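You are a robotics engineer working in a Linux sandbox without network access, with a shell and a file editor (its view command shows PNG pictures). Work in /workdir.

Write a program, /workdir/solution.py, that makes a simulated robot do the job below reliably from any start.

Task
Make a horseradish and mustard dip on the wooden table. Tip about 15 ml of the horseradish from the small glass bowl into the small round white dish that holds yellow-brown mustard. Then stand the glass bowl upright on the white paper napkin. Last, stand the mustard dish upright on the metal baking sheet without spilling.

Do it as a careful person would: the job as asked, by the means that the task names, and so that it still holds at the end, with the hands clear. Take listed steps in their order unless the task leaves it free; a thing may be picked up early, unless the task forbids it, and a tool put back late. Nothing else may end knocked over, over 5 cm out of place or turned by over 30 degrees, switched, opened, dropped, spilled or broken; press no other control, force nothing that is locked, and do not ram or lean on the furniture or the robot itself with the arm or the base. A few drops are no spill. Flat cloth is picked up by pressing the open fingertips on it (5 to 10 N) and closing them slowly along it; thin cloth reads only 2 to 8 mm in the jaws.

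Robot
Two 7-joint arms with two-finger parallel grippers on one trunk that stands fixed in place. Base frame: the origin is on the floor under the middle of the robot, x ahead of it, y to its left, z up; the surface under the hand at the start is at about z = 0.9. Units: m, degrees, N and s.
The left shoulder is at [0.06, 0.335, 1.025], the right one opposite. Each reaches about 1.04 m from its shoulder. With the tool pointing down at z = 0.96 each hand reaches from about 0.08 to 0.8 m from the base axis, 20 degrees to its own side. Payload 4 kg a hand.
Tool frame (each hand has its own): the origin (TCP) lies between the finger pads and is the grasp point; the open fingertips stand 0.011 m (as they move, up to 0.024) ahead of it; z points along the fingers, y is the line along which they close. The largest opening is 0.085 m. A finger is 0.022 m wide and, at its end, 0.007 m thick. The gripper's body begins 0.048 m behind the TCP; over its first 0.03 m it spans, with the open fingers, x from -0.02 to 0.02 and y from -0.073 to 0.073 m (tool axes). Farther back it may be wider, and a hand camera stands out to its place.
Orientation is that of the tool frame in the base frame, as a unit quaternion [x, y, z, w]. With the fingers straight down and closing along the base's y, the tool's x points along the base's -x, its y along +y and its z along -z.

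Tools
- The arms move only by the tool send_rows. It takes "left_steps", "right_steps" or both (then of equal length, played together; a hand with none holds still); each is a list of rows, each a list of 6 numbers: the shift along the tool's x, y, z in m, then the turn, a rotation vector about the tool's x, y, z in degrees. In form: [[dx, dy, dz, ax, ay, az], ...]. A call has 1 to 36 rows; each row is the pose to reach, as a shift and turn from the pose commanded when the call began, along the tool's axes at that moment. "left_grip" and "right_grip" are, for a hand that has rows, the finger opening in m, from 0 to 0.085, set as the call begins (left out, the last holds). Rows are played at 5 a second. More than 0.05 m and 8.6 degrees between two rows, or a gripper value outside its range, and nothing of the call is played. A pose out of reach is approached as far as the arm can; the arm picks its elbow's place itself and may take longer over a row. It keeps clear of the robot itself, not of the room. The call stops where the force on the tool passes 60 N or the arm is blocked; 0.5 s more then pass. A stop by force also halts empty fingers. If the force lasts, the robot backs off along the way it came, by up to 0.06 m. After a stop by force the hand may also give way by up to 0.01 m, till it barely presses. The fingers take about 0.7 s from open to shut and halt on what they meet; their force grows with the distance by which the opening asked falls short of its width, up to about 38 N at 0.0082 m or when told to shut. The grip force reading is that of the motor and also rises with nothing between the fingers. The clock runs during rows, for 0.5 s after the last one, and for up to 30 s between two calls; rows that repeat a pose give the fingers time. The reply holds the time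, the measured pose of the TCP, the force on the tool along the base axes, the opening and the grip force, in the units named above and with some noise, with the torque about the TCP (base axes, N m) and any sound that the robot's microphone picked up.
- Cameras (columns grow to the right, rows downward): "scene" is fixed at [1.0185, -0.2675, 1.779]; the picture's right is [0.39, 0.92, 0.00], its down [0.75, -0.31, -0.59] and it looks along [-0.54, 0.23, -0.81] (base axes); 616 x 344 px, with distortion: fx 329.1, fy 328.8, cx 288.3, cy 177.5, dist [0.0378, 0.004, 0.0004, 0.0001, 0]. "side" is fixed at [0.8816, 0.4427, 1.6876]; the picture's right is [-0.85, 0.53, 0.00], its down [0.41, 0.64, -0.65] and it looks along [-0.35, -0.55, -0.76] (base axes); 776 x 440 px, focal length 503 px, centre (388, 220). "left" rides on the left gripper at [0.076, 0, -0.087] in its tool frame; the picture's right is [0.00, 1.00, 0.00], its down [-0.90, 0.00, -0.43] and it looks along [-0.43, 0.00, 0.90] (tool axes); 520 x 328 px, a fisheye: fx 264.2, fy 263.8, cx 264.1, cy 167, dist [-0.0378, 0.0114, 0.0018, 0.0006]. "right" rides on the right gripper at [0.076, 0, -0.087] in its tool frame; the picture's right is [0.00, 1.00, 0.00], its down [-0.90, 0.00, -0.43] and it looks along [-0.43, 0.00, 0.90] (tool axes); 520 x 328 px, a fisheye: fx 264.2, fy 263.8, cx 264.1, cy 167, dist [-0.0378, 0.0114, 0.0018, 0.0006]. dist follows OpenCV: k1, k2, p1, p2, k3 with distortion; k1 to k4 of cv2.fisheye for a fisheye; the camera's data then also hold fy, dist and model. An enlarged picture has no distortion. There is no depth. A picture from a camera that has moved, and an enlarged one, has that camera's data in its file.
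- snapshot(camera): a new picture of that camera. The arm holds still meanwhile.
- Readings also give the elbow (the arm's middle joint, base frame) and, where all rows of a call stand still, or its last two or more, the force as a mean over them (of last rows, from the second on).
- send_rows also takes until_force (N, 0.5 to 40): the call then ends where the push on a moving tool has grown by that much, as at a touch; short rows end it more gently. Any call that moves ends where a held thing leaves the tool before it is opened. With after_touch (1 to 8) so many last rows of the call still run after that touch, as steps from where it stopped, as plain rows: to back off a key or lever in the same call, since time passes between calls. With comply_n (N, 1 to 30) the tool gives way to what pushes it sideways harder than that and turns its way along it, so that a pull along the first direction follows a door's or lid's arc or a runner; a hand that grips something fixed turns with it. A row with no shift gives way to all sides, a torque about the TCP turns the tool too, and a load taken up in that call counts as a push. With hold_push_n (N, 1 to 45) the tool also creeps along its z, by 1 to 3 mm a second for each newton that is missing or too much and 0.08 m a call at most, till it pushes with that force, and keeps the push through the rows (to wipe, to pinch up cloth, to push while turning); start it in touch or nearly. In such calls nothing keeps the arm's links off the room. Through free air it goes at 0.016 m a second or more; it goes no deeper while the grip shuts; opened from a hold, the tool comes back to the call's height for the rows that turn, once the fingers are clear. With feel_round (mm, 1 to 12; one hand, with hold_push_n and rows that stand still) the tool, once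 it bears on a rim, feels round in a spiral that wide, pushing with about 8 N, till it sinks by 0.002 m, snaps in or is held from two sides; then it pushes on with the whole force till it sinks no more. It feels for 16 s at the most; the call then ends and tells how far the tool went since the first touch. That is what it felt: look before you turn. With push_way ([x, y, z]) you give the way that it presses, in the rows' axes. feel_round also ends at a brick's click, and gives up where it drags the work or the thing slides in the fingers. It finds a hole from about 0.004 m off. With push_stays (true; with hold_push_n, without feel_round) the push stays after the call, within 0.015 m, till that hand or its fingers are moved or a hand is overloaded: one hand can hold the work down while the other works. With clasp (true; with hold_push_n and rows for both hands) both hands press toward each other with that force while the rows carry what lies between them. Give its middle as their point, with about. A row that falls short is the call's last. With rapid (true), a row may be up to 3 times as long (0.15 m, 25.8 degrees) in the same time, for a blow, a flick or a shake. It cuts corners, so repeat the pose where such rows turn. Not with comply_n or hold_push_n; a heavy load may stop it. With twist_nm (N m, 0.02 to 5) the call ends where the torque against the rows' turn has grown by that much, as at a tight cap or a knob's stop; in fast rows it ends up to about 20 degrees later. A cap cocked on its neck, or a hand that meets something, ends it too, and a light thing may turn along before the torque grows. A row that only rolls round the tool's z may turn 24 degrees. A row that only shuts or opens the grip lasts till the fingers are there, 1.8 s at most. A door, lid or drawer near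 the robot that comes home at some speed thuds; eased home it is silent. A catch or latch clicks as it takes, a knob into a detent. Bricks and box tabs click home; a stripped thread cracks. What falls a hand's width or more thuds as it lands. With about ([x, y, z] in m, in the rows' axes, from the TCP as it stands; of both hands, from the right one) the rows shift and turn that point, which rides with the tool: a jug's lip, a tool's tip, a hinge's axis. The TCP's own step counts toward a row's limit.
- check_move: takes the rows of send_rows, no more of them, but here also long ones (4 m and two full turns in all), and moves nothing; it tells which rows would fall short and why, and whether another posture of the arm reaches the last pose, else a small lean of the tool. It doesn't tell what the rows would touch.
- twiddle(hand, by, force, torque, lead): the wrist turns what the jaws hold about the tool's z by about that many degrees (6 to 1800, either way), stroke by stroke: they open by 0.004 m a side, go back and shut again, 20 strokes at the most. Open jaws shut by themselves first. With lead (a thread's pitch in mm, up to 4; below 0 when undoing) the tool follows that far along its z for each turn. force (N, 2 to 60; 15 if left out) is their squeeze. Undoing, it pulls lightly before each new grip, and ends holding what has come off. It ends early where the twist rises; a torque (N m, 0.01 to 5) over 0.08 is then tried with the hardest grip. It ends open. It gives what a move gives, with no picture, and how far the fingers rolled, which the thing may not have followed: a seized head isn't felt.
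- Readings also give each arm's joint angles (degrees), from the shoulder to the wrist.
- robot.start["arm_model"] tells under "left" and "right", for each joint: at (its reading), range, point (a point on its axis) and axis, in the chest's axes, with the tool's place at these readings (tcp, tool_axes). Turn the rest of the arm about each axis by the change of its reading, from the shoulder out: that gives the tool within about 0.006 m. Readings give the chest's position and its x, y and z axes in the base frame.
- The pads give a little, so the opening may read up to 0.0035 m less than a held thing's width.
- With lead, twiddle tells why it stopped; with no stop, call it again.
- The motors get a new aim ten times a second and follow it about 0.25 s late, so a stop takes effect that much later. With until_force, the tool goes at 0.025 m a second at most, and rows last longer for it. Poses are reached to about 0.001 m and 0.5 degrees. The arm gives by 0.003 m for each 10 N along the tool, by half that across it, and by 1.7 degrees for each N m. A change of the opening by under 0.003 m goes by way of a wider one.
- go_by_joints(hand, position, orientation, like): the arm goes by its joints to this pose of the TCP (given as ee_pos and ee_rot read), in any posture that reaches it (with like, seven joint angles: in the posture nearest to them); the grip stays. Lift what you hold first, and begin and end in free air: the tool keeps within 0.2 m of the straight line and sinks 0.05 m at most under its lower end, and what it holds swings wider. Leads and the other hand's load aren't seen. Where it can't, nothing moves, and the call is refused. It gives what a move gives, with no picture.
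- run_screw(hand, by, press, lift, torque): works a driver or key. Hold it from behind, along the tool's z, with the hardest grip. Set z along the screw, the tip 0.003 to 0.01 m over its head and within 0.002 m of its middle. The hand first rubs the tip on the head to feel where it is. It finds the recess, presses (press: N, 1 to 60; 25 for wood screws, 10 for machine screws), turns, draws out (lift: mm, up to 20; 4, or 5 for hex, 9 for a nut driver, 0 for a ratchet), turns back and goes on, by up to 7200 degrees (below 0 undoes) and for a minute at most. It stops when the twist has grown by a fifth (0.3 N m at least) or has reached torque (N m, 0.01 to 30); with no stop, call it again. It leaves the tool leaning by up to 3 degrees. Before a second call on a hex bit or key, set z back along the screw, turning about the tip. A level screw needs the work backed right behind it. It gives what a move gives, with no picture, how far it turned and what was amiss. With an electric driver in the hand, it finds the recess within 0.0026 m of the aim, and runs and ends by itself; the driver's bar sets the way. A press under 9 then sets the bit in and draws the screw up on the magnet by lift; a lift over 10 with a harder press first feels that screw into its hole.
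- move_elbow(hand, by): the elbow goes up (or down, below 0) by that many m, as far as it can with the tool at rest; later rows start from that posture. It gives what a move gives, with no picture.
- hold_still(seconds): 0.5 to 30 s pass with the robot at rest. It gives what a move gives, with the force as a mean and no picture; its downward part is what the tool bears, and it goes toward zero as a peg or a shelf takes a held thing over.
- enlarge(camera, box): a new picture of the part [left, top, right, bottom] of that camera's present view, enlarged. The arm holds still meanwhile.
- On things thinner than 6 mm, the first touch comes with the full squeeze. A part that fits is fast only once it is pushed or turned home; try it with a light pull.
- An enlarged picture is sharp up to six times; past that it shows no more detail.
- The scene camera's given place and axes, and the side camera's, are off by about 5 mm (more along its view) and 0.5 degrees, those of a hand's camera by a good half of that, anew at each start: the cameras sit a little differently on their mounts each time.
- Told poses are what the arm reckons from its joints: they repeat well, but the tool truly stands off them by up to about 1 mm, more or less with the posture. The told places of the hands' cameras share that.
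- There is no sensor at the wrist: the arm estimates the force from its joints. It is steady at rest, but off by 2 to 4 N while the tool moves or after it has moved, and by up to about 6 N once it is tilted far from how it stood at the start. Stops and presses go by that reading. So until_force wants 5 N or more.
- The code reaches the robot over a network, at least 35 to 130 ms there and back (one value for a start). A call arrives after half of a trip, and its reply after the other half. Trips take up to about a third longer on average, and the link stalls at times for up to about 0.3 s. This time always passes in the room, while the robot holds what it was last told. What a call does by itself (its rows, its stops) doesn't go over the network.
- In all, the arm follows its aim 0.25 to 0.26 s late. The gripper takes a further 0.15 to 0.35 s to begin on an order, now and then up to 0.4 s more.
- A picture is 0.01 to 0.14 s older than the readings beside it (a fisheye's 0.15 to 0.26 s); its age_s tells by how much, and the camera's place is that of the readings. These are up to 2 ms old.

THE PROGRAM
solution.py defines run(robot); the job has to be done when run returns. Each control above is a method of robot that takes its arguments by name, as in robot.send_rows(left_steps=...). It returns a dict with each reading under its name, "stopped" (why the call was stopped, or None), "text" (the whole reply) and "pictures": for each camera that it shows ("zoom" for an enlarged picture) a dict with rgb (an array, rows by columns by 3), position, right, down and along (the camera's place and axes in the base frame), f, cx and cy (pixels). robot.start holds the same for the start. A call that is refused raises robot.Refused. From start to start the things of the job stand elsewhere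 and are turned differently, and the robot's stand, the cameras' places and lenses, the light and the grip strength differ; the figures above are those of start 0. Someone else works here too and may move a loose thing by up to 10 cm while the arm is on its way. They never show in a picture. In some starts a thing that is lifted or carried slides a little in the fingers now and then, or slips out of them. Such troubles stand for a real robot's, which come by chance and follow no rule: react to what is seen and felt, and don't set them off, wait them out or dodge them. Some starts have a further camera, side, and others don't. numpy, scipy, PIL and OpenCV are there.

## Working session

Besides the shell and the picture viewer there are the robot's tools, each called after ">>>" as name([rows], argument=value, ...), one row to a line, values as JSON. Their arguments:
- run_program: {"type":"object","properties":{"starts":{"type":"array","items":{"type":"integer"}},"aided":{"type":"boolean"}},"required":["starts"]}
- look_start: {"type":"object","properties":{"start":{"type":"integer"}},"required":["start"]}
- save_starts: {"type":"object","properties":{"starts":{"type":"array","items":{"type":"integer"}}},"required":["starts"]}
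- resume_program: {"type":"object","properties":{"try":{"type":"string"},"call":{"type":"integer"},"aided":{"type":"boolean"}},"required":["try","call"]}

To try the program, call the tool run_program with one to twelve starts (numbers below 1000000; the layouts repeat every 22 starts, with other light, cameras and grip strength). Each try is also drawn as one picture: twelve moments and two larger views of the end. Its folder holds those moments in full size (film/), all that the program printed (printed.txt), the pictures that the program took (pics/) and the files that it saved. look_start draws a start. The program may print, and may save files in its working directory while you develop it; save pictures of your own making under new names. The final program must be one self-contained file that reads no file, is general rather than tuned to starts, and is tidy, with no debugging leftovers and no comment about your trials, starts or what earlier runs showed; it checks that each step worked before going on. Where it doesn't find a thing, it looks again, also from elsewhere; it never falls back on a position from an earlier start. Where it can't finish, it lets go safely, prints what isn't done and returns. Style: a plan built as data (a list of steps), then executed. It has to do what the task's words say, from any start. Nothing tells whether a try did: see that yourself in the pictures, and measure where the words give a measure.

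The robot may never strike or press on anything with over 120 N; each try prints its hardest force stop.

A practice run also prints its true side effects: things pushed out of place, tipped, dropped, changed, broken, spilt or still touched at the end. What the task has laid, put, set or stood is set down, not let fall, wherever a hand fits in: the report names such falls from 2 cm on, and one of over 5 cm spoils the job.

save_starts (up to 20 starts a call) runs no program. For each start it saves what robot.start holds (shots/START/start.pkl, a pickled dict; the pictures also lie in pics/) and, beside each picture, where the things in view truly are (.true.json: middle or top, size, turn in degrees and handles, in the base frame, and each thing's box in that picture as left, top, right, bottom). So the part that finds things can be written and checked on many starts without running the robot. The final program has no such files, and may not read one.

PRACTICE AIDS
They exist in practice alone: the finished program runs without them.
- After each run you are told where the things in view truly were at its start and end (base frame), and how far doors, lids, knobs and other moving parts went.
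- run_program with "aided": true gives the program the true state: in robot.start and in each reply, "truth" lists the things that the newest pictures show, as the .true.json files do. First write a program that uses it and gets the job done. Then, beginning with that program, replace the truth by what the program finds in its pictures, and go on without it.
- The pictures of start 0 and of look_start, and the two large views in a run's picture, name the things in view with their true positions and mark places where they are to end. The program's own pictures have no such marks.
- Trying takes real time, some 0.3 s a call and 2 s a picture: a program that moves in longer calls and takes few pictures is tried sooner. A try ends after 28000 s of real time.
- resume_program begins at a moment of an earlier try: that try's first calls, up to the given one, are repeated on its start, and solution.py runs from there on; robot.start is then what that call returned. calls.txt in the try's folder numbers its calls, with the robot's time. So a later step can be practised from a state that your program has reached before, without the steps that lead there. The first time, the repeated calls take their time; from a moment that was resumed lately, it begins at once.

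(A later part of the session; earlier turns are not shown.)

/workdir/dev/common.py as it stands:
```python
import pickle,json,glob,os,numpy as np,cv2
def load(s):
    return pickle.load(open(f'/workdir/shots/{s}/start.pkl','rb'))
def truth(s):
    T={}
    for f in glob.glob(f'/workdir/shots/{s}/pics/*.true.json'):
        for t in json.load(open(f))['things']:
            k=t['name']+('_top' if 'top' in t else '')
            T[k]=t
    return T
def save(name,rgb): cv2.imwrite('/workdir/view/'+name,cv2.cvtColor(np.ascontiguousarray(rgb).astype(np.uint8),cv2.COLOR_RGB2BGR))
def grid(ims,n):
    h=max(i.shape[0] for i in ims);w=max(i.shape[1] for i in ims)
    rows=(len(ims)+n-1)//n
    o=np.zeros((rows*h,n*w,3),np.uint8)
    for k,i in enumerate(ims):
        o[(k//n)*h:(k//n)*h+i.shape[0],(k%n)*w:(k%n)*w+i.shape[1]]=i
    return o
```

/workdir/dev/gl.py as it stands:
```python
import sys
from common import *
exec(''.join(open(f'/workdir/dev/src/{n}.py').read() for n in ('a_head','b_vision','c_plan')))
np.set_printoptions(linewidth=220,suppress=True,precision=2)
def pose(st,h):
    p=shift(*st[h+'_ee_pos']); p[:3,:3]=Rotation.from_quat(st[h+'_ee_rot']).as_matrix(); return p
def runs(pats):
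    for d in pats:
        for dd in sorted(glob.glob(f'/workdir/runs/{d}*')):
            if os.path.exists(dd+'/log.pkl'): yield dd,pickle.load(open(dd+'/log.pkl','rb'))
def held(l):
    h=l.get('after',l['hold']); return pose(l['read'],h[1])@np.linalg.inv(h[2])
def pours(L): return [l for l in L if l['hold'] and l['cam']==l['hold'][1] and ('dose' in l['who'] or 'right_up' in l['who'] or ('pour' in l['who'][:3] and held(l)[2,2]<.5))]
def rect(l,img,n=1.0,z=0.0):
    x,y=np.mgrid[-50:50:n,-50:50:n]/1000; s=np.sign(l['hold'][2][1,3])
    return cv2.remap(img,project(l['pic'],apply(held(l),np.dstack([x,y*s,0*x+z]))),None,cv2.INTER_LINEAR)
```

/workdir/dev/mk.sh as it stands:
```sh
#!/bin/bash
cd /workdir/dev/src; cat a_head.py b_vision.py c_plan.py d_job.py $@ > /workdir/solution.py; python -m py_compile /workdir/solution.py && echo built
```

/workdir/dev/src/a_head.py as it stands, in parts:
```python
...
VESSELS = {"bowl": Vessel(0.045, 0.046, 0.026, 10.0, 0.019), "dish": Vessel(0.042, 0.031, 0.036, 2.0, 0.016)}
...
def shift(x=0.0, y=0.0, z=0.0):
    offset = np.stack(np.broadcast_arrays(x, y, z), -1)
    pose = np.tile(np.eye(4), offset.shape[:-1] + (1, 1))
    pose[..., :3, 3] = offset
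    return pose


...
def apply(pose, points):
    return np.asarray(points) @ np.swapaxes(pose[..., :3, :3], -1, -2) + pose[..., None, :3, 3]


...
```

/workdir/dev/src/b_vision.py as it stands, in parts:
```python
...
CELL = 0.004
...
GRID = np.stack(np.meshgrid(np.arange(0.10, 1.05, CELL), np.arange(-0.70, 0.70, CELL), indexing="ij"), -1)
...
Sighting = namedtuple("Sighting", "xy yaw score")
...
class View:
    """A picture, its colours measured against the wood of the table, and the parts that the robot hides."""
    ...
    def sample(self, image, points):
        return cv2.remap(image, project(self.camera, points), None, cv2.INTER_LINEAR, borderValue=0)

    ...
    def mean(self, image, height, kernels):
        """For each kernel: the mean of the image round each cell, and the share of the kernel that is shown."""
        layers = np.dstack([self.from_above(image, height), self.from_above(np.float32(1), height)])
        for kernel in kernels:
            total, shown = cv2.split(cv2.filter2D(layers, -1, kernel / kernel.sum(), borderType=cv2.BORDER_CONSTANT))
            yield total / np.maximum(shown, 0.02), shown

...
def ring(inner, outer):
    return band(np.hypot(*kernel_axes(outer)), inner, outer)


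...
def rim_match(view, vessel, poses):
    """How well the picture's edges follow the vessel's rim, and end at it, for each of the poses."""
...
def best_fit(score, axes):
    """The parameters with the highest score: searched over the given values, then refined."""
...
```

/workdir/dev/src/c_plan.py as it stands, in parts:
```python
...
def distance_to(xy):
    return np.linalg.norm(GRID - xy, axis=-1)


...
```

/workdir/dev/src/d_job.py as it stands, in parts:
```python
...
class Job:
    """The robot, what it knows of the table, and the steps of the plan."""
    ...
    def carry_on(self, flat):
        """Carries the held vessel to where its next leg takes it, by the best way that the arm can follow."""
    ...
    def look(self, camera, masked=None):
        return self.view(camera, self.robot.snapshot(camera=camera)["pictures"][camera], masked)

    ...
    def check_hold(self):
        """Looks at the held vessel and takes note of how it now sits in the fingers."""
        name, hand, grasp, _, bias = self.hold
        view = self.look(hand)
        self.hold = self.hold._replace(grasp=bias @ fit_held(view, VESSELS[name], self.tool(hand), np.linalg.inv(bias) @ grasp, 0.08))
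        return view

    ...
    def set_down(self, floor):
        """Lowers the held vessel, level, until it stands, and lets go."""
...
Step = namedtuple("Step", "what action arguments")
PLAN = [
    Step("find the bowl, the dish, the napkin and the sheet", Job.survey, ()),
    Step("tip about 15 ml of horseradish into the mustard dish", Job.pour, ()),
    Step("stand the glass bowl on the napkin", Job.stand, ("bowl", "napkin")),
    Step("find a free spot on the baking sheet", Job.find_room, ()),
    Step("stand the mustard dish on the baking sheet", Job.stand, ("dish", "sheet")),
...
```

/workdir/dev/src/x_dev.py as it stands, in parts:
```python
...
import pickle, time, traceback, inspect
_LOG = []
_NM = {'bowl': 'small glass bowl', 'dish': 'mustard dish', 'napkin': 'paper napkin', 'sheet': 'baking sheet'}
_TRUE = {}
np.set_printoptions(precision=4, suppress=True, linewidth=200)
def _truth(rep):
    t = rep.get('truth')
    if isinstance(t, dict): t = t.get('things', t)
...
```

View /workdir/view/sheet.png

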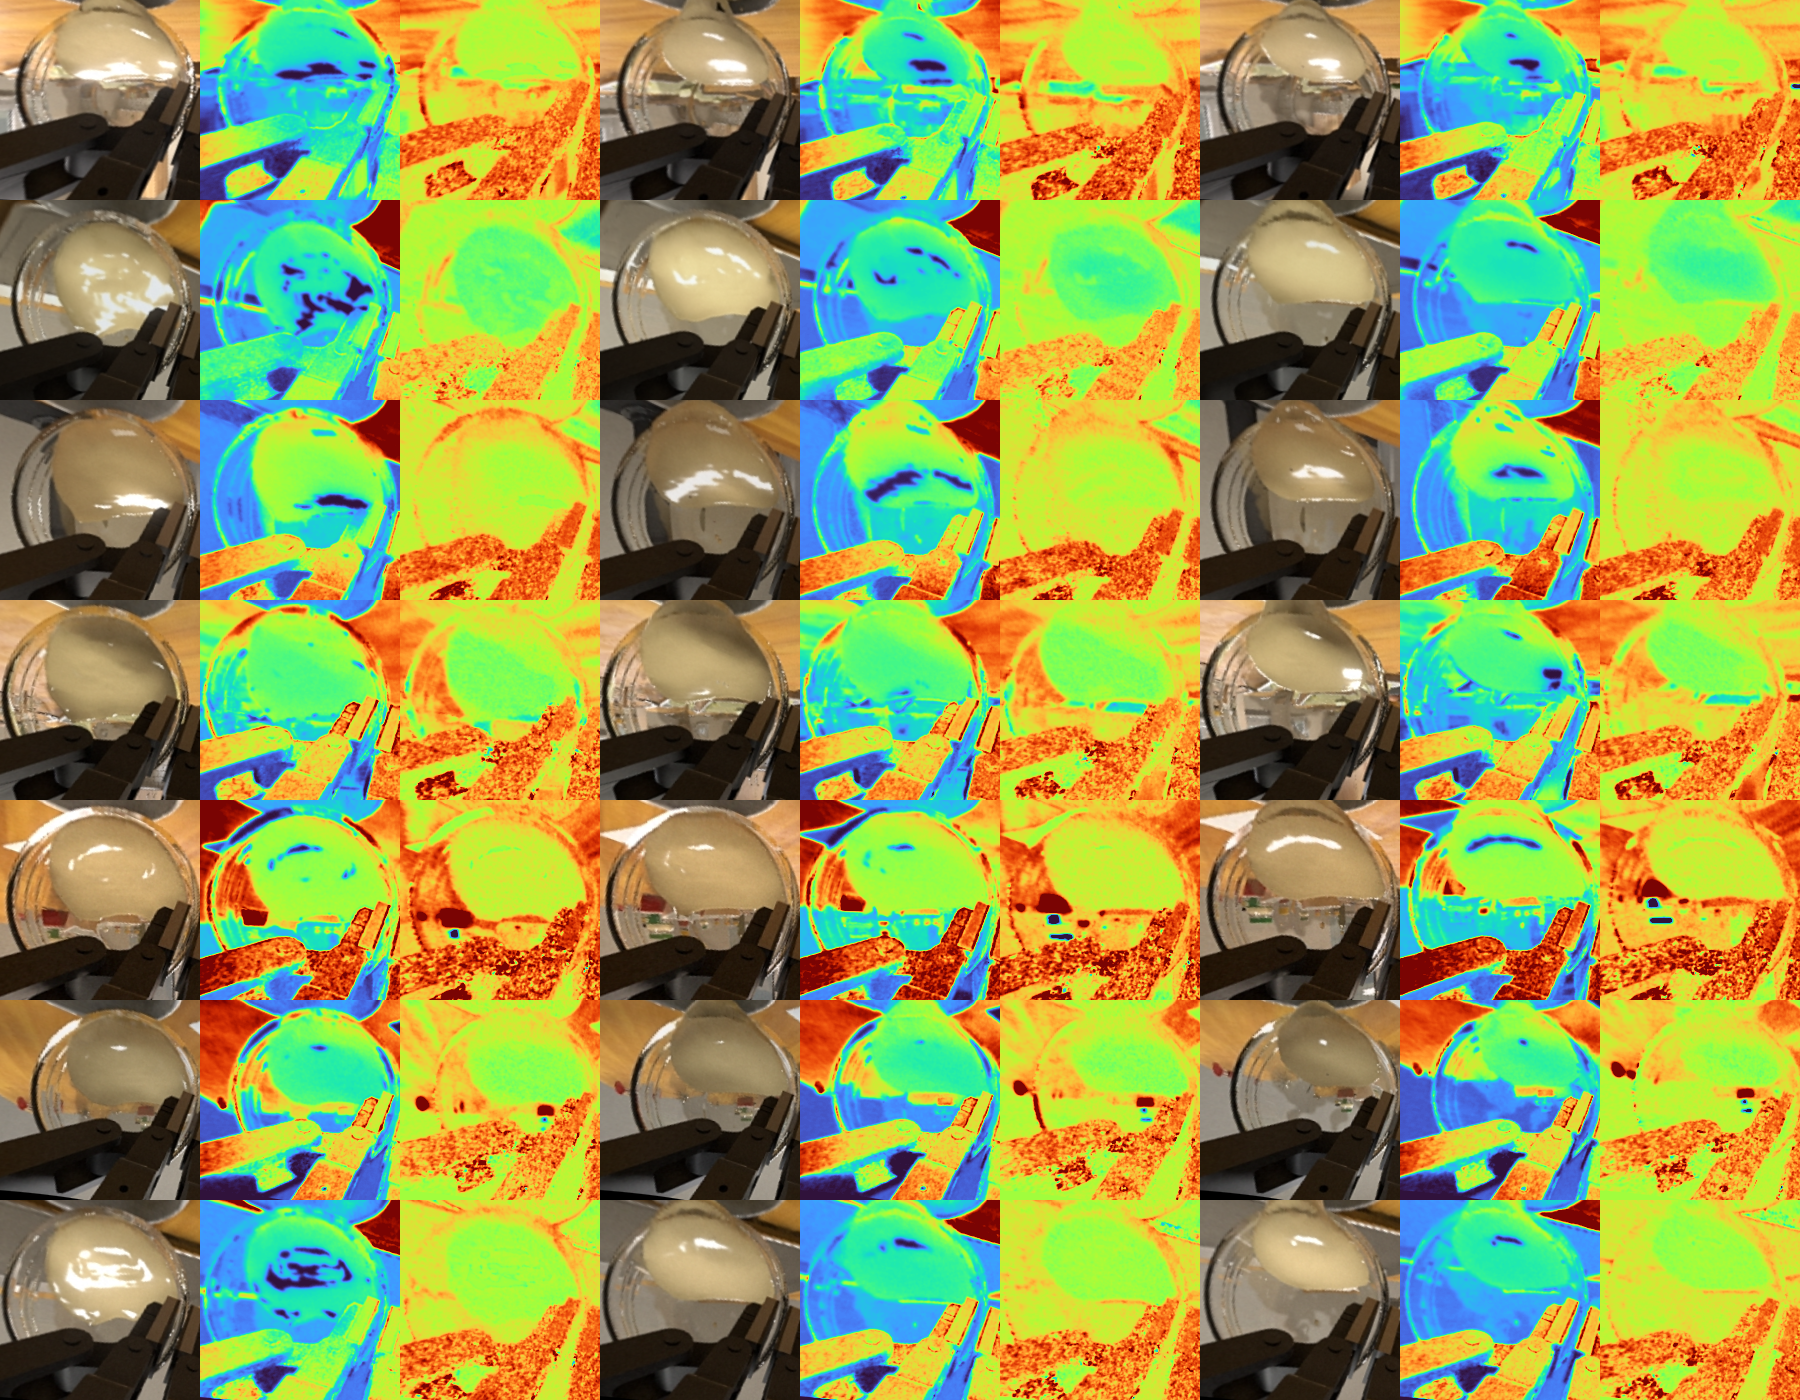

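```bash
cd /workdir/dev; cat > g2.py <<'E'
from gl import *
B=VESSELS['bowl']
def rimfit(v,P):
    ax=np.arange(-.009,.0091,.0015)
    d,m=best_fit(lambda t: rim_match(v,B,P@shift(*t.T))-3*np.abs(t[:,2]),(ax,ax,np.array([-.003,0,.003])))
    return P@shift(*d),d,m
def gauge(v,P,side):
    x,y=np.mgrid[-45:30,-45:46]/1000
    pts=apply(P,np.dstack([x,y*side,0*x]))
    pale,tint,light=(v.sample(i,pts) for i in (v.pale,v.tint,v.light))
    green=v.sample(v.log[...,2].copy(),pts)
    seed=np.hypot(x+.028,(y-.010)/1.6)<.008
    seed&=pale<np.percentile(pale[seed],70)
    dp,dt,dl=(i-np.median(i[seed]) for i in (pale,tint,light))
    like=(np.hypot(dp/.11,np.maximum(dt,-dt/1.5)/.022)<1)&(dl>-.9)
    glare=(green>np.log(215))&(dp>0)
    m=(like|glare)&(np.hypot(x,y)<.041)
    m=ndimage.binary_opening(ndimage.binary_fill_holes(ndimage.binary_closing(m,iterations=1)),ring(-1,.02)>.5)
    lab,n=ndimage.label(m); k=np.bincount(lab[seed]); k[0]=0; m=lab==k.argmax() if k.max()>0 else m&False
    strip=np.abs(y[0]-.008)<.012
    prof=(like|glare)[:,strip].mean(1); e=np.cumsum(prof[15:]-.5).argmax()+15-45
    return m,like,glare,e,pts
if __name__=='__main__':
  rows=[]
  for dd,L in runs(sys.argv[2:]):
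    P=pours(L); out=[]
    for i,l in enumerate(P):
        v=View(l['pic']); H,d,mm=rimfit(v,held(l)); m,like,glare,e,pts=gauge(v,H,np.sign(l['hold'][2][1,3]))
        out.append((l['truth'].get('bowl',{}).get('tilt',-1),m.sum(),e))
        if i-len(P) in eval(sys.argv[1]):
            im=cv2.resize(v.sample(l['pic']['rgb'],pts),None,fx=2,fy=2); M=cv2.resize(m.astype(np.uint8),None,fx=2,fy=2,interpolation=0)
            cv2.drawContours(im,cv2.findContours(M,0,1)[0],-1,(255,0,0),1); cv2.line(im,(80,2*(e+45)+1),(130,2*(e+45)+1),(0,0,255),1); rows.append(im)
    print(dd); print(np.array(out)[4:].T)
  save('sheet.png',grid(rows,len(eval(sys.argv[1]))))
E
python g2.py '[-14,-12,-10,-8,-7,-6,-5,-4,-3,-2]' 014 016
```

```text
/workdir/runs/014_start1
[[  86   90   90   91   92   97   97   96   94   95   95   97   98  100   99  104   72]
 [1045 1986 1926 1952 1829 1486 1420 1483 1360 1401 1236 1125 1102 1148 1095 1047  934]
 [ -28    3    2    2   -5   -9  -10  -12   -9   -8   -8  -15  -10  -10  -11  -12  -13]]
/workdir/runs/014_start22
[[  89   90   77   83   83   85   86   85   85   87   87   92   78   78   94  102   67]
 [ 925  817 1879  763 1172  719  654  728  468  704  714 1755 2603 1983  271  279 2257]
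 [ -19  -23    4  -22  -16  -22  -22  -21  -22  -22  -20    6   12    2  -29  -28    4]]
/workdir/runs/016_start2
[[  81   82   83   84   85   86   87   88   89   90   91   92   93   94   95   96   68    4]
 [1889 1907 2008 2021 2354 1719 2268 2290 2324 2347 2322 2335 2268 2183 2033 1938 1010 1868]
 [  12   13   14   14   16   -6    6    6    6    6    6    6    4    0   -1   -3  -11    7]]
/workdir/runs/016_start3
[[  83   84   85   86   87   87   89   90   91   92   90   91   92   93   94   95   67   10]
 [2226 2251 1607 1623 1491 1334 1346 1210  105 1061  804  811  728  817  226  265 1935 1910]
 [  20   14   -8  -11  -21  -23  -21  -23  -25  -16  -20  -25  -26  -23  -25  -26    7   10]]
/workdir/runs/016_start4
[[  85   86   87   88   88   90   90   92   93   93   95   95   96   98   98   99   71    1]
 [ 834  869 2282  939  946  785  678  710  686 2263 1892  656  627  672  490  635 1445 1721]
 [ -16  -17  -12  -21  -19  -21  -21  -23  -26    1   -4  -23  -22  -24  -30  -24   -1    6]]
/workdir/runs/016_start5
[[  83   85   86   87   87   89   89   90   92   92   93   94   95   96   98   98   71    2]
 [2331 2377 2430 2388 2415 2437 2382 2402 2328 2274 2293 2323 2415 2422 2214 2015 1807 1971]
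 [  16   13    9    9    8    9    8    9    6    5    5    5    9    8    1   -1  -18    7]]
/workdir/runs/016_start6
[[  86   86   87   88   90   90   91   93   93   94   96   96   98   98   99  100   72    2]
 [2092  788  543  511  463  640  634  696  522  950  790  955  945 1649  873  723 1337 1349]
 [  14  -23  -25  -27  -25  -26  -26  -26  -28  -29  -25  -28  -27   -3  -24  -26   -3   -1]]
/workdir/runs/016_start7
[[  85   86   87   88   89   90   91   92   92   94   94   95   97   95   96   97   69    5]
 [2393 1198 2345 2249 2299 2160 2133 2147 2085 2041 1923 1862 1807 1675 1472 1465 1430 1788]
 [  22   13   11    9   10    9    8    8    4   -2   -3   -3   -1   -4   -8   -7   -9    7]]
```

View /workdir/view/sheet.png

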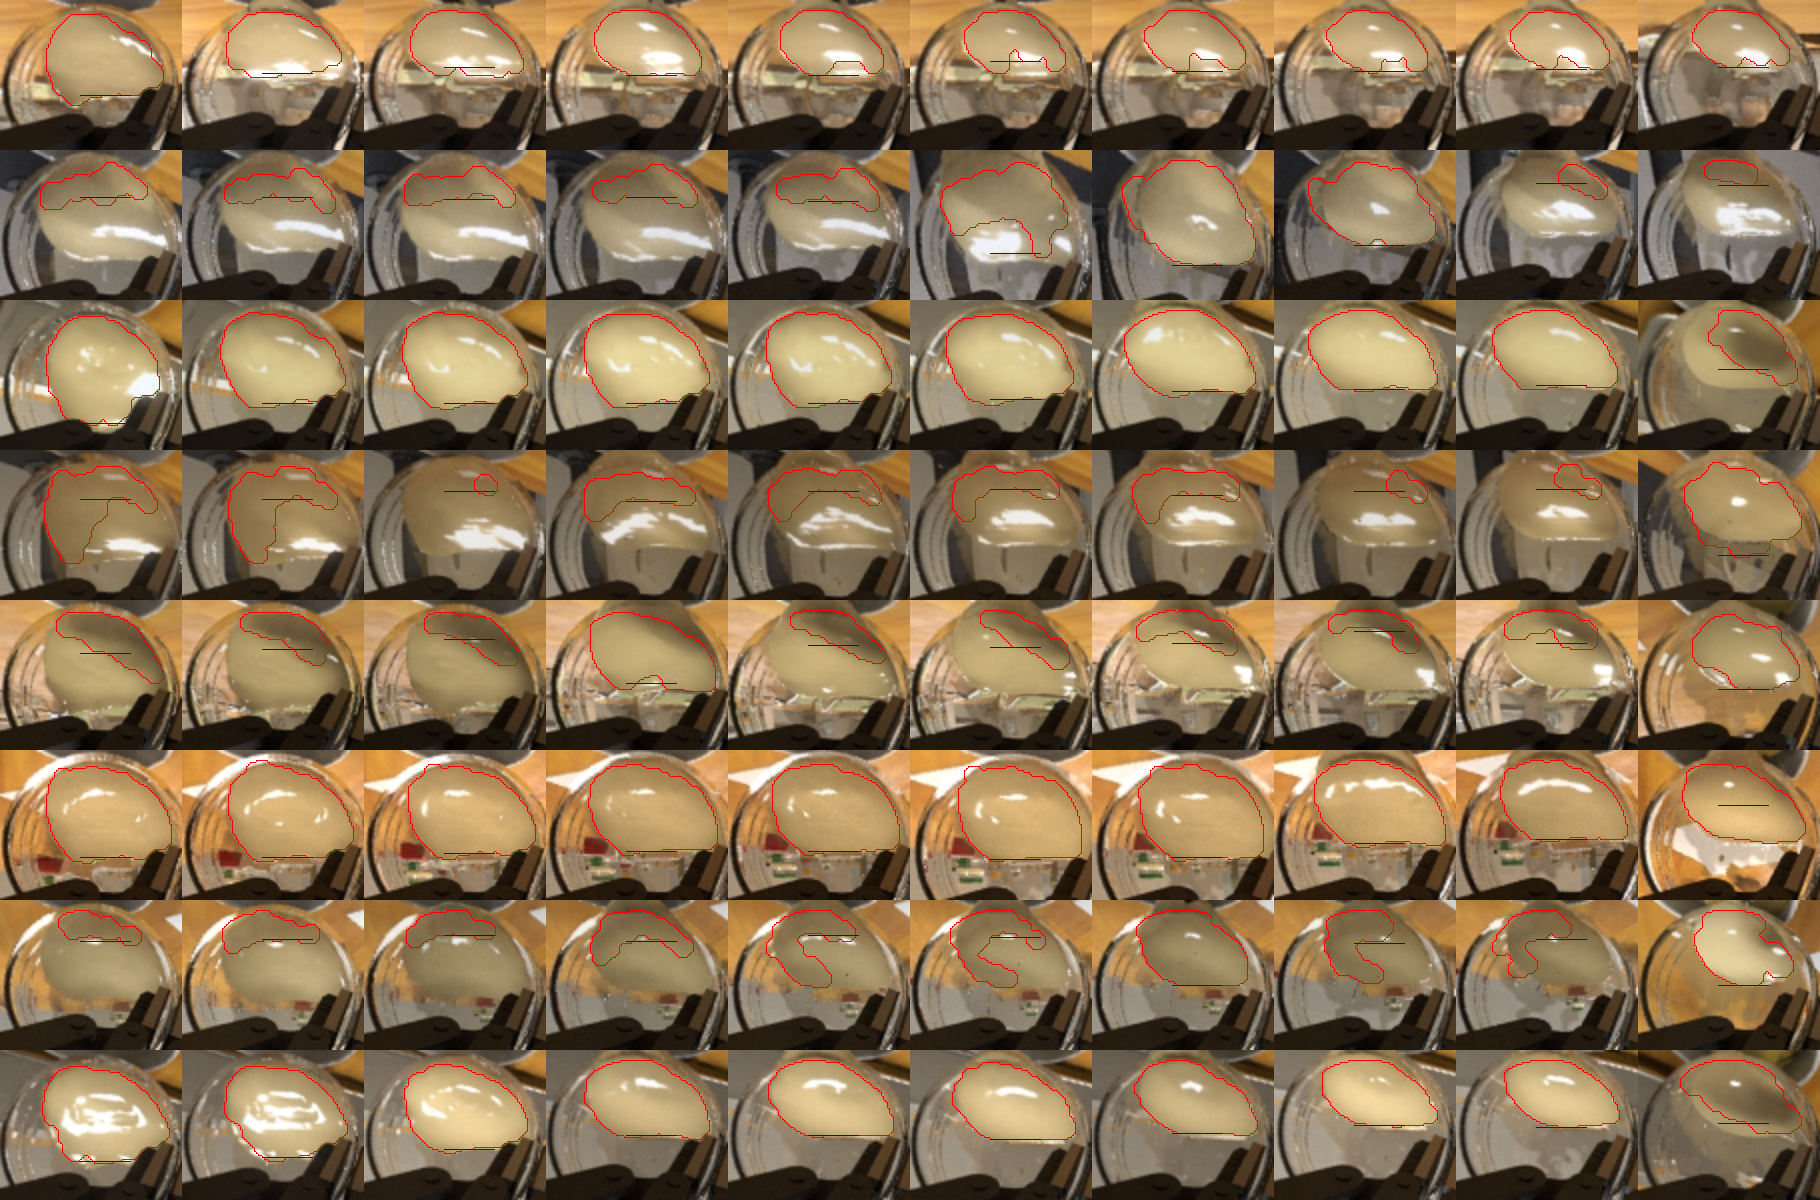

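```bash
cd /workdir/dev/src; python - <<'E'
s=open('x_dev.py').read()
s=s.replace("_LOG = []\n","""_LOG = []
_F = open('dev.txt', 'w'); _print = print
def print(*a, file=None):
    _print(*a, file=_F, flush=True)
    if a and isinstance(a[0], str) and not a[0].startswith(' '): _print(*a)
""")
open('x_dev.py','w').write(s)
E
cat > x_table.py <<'E'

# pour onto bare table
_survey = Job.survey
def _sv(self):
    _survey(self)
    real = self.places['dish'].xy
    room = ndimage.distance_transform_edt(ndimage.median_filter(self.bare, 3) & (distance_to(real) > .055) & (distance_to(self.places['bowl'].xy) > .055)) * CELL
    xy = GRID[np.unravel_index(np.where((room > 0.075)&(GRID[...,0]>.38)&(GRID[...,0]<.7), distance_to(real), 1.0).argmin(), room.shape)]
    self.bare[distance_to(real) < .05] = False
    self.places['dish'] = Sighting(xy, 0., 1.); print('fake dish', xy)
_measure = Job.measure
Job.measure = lambda self, name, *a: self.places['dish'] if name == 'dish' else _measure(self, name, *a)
_fs = fit_standing
def fit_standing(v, V, xy, reach, floor=0.0):
    return Sighting(xy, 0., 1.) if V is VESSELS['dish'] else _fs(v, V, xy, reach, floor)
def _end(self):
    self.carry_on('napkin'); self.check_hold(); self.set_down(0.001); self.look(sorted(self.away)[0])
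PLAN[:] = [Step('survey', _sv, ()), PLAN[1], Step('end', _end, ())]
LAST = Step('none', lambda s: None, ())
E
cd ..; ./mk.sh x_dev.py x_table.py
```

```text
built
```

>>> run_program(starts=[2,3,4,5,6,7], aided=true)

```text
start 2: the program ran to its end; ended at 118 s after 72 calls; force stops 0; side effects: spilled 20 ml or g; something was spilt; picture: runs/017_start2/film.png
truly, at the start (base frame, m): small glass bowl middle [0.383, 0.275, 0.923], turned -148.0 degrees; mustard dish middle [0.374, -0.083, 0.915], turned -77.0 degrees; paper napkin middle [0.658, 0.168, 0.901], its own corners [[0.569, 0.2, 0.9], [0.65, 0.074, 0.9], [0.65, 0.074, 0.901], [0.569, 0.2, 0.901]], 54% lying open; baking sheet top [0.555, -0.279, 0.904], turned 1.0 degrees; baking sheet middle [0.555, -0.279, 0.909], turned 1.0 degrees; teaspoon middle [0.562, -0.314, 0.911], turned -89.0 degrees; spoon middle [0.667, -0.23, 0.951], turned -88.0 degrees
truly, at the end (base frame, m): small glass bowl middle [0.661, 0.17, 0.924], turned -180.0 degrees; mustard dish middle [0.374, -0.083, 0.915], turned -77.0 degrees; paper napkin middle [0.658, 0.168, 0.901], its own corners [[0.569, 0.2, 0.9], [0.65, 0.074, 0.9], [0.65, 0.074, 0.901], [0.569, 0.2, 0.901]], 54% lying open; baking sheet top [0.556, -0.279, 0.904], turned 1.0 degrees; spoon middle [0.671, -0.228, 0.955], turned -88.0 degrees; tongs middle [0.405, 0.805, 0.915], turned -90.0 degrees; rectangular dish middle [0.723, 0.452, 0.934], turned -90.0 degrees; baking sheet middle [0.556, -0.279, 0.909], turned 1.0 degrees; whisk middle [0.48, 0.8, 0.927], turned -90.0 degrees; small ramekin middle [0.645, 0.675, 0.923], turned -90.0 degrees; mayonnaise ramekin middle [0.965, -0.168, 0.928], turned -90.0 degrees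; lid middle [0.675, 0.78, 1.021], turned -80.0 degrees; teaspoon middle [0.562, -0.314, 0.911], turned -89.0 degrees; fork middle [0.69, 0.595, 0.911], turned -4.0 degrees
fake dish [ 0.5   -0.076]

start 3: the program ran to its end; ended at 118 s after 72 calls; force stops 0; side effects: none; picture: runs/017_start3/film.png
truly, at the start (base frame, m): small glass bowl middle [0.719, 0.056, 0.923], turned -123.0 degrees; mustard dish middle [0.424, 0.131, 0.915], turned 169.0 degrees; paper napkin middle [0.658, 0.268, 0.901], its own corners [[0.569, 0.3, 0.9], [0.65, 0.174, 0.9], [0.65, 0.174, 0.901], [0.569, 0.3, 0.901]], 54% lying open; baking sheet top [0.555, -0.318, 0.904], turned 1.0 degrees; baking sheet middle [0.555, -0.318, 0.909], turned 1.0 degrees; spoon middle [0.667, -0.269, 0.951], turned -88.0 degrees; teaspoon middle [0.562, -0.353, 0.911], turned -89.0 degrees
truly, at the end (base frame, m): small glass bowl middle [0.658, 0.271, 0.924], turned -83.0 degrees; mustard dish middle [0.424, 0.131, 0.915], turned 169.0 degrees; paper napkin middle [0.658, 0.268, 0.901], its own corners [[0.569, 0.3, 0.9], [0.65, 0.174, 0.9], [0.651, 0.174, 0.901], [0.569, 0.3, 0.901]], 54% lying open; baking sheet top [0.556, -0.318, 0.904], turned 1.0 degrees; rectangular dish middle [0.723, 0.552, 0.934], turned -90.0 degrees
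fake dish [0.424 0.004]

start 4: the program ran to its end; ended at 116 s after 72 calls; force stops 0; side effects: spilled 15 ml or g; something was spilt; picture: runs/017_start4/film.png
truly, at the start (base frame, m): small glass bowl middle [0.373, 0.072, 0.923], turned 94.0 degrees; mustard dish middle [0.715, 0.097, 0.915], turned -17.0 degrees; paper napkin middle [0.658, 0.268, 0.901], its own corners [[0.569, 0.3, 0.9], [0.65, 0.174, 0.9], [0.65, 0.174, 0.901], [0.569, 0.3, 0.901]], 54% lying open; baking sheet top [0.555, -0.163, 0.904], turned 1.0 degrees; teaspoon middle [0.562, -0.198, 0.911], turned -89.0 degrees; baking sheet middle [0.555, -0.163, 0.909], turned 1.0 degrees; spoon middle [0.667, -0.114, 0.951], turned -88.0 degrees
truly, at the end (base frame, m): small glass bowl middle [0.658, 0.258, 0.924], turned 126.0 degrees; mustard dish middle [0.715, 0.097, 0.915], turned -17.0 degrees; paper napkin middle [0.658, 0.268, 0.901], its own corners [[0.569, 0.3, 0.9], [0.65, 0.174, 0.9], [0.651, 0.174, 0.901], [0.569, 0.3, 0.901]], 54% lying open; baking sheet top [0.556, -0.163, 0.904], turned 1.0 degrees; rectangular dish middle [0.723, 0.552, 0.934], turned -90.0 degrees; fork middle [0.69, 0.695, 0.911], turned -4.0 degrees; glass pie dish middle [0.93, 0.612, 0.922], turned -90.0 degrees; zucchini stick middle [1.069, 0.36, 0.919], turned -110.0 degrees; small ramekin middle [0.645, 0.775, 0.923], turned -90.0 degrees
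fake dish [0.576 0.104]

start 5: the program ran to its end; ended at 116 s after 72 calls; force stops 0; side effects: spilled 20 ml or g; something was spilt; picture: runs/017_start5/film.png
truly, at the start (base frame, m): small glass bowl middle [0.453, 0.092, 0.923], turned 161.0 degrees; mustard dish middle [0.609, 0.086, 0.915], turned -68.0 degrees; paper napkin middle [0.658, 0.268, 0.901], its own corners [[0.569, 0.3, 0.9], [0.65, 0.174, 0.9], [0.65, 0.174, 0.901], [0.569, 0.3, 0.901]], 54% lying open; baking sheet top [0.555, -0.282, 0.904], turned 1.0 degrees; baking sheet middle [0.555, -0.282, 0.909], turned 1.0 degrees; teaspoon middle [0.562, -0.317, 0.911], turned -89.0 degrees; spoon middle [0.667, -0.234, 0.95], turned -88.0 degrees
truly, at the end (base frame, m): small glass bowl middle [0.663, 0.263, 0.924], turned 96.0 degrees; mustard dish middle [0.609, 0.086, 0.915], turned -68.0 degrees; paper napkin middle [0.658, 0.268, 0.901], its own corners [[0.569, 0.3, 0.9], [0.65, 0.174, 0.9], [0.65, 0.174, 0.901], [0.569, 0.3, 0.901]], 54% lying open; baking sheet top [0.556, -0.282, 0.904], turned 1.0 degrees; rectangular dish middle [0.722, 0.553, 0.934], turned -90.0 degrees
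fake dish [ 0.6   -0.044]

start 6: the program ran to its end; ended at 124 s after 73 calls; force stops 0; side effects: spilled 18 ml or g; something was spilt; picture: runs/017_start6/film.png
truly, at the start (base frame, m): small glass bowl middle [0.336, -0.013, 0.923], turned -50.0 degrees; mustard dish middle [0.442, 0.181, 0.915], turned 115.0 degrees; paper napkin middle [0.608, 0.218, 0.901], its own corners [[0.519, 0.25, 0.9], [0.6, 0.124, 0.9], [0.6, 0.124, 0.901], [0.519, 0.25, 0.901]], 54% lying open; baking sheet top [0.505, -0.292, 0.904], turned 1.0 degrees; spoon middle [0.617, -0.244, 0.95], turned -88.0 degrees; baking sheet middle [0.505, -0.292, 0.909], turned 1.0 degrees; teaspoon middle [0.512, -0.327, 0.911], turned -89.0 degrees; rectangular dish middle [0.672, 0.503, 0.934], turned -90.0 degrees
truly, at the end (base frame, m): small glass bowl middle [0.607, 0.219, 0.924], turned 1.0 degrees; mustard dish middle [0.442, 0.181, 0.915], turned 115.0 degrees; paper napkin middle [0.608, 0.218, 0.901], its own corners [[0.519, 0.25, 0.9], [0.6, 0.124, 0.9], [0.6, 0.124, 0.901], [0.519, 0.25, 0.901]], 54% lying open; baking sheet top [0.506, -0.292, 0.904], turned 1.0 degrees; rectangular dish middle [0.672, 0.503, 0.934], turned -90.0 degrees; teaspoon middle [0.512, -0.327, 0.911], turned -89.0 degrees; baking sheet middle [0.506, -0.292, 0.909], turned 1.0 degrees; fork middle [0.64, 0.645, 0.911], turned -4.0 degrees; spoon middle [0.621, -0.241, 0.955], turned -88.0 degrees
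fake dish [0.436 0.308]

start 7: the program ran to its end; ended at 223 s after 110 calls; force stops 0; side effects: spilled 11 ml or g; something was spilt; picture: runs/017_start7/film.png
truly, at the start (base frame, m): small glass bowl middle [0.425, 0.336, 0.923], turned -105.0 degrees; mustard dish middle [0.482, 0.005, 0.915], turned 12.0 degrees; paper napkin middle [0.658, 0.218, 0.901], its own corners [[0.569, 0.25, 0.9], [0.65, 0.124, 0.9], [0.65, 0.124, 0.901], [0.569, 0.25, 0.901]], 54% lying open; baking sheet top [0.555, -0.208, 0.904], turned 1.0 degrees; baking sheet middle [0.555, -0.208, 0.909], turned 1.0 degrees; teaspoon middle [0.562, -0.243, 0.911], turned -89.0 degrees; spoon middle [0.667, -0.159, 0.952], turned -88.0 degrees
truly, at the end (base frame, m): small glass bowl middle [0.666, 0.226, 0.924], turned -162.0 degrees; mustard dish middle [0.482, 0.005, 0.915], turned 12.0 degrees; paper napkin middle [0.658, 0.218, 0.901], its own corners [[0.569, 0.25, 0.9], [0.65, 0.124, 0.9], [0.65, 0.124, 0.901], [0.569, 0.25, 0.901]], 54% lying open; baking sheet top [0.556, -0.208, 0.904], turned 1.0 degrees; spoon middle [0.671, -0.157, 0.955], turned -88.0 degrees; baking sheet middle [0.556, -0.208, 0.909], turned 1.0 degrees; rectangular dish middle [0.723, 0.502, 0.934], turned -90.0 degrees; mayonnaise ramekin middle [0.965, -0.097, 0.928], turned -90.0 degrees; teaspoon middle [0.562, -0.243, 0.911], turned -89.0 degrees
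fake dish [0.484 0.136]
tip about 15 ml of horseradish into the mustard dish: the bowl slipped out of the fingers
tip about 15 ml of horseradish into the mustard dish: the bowl slipped out of the fingers
```

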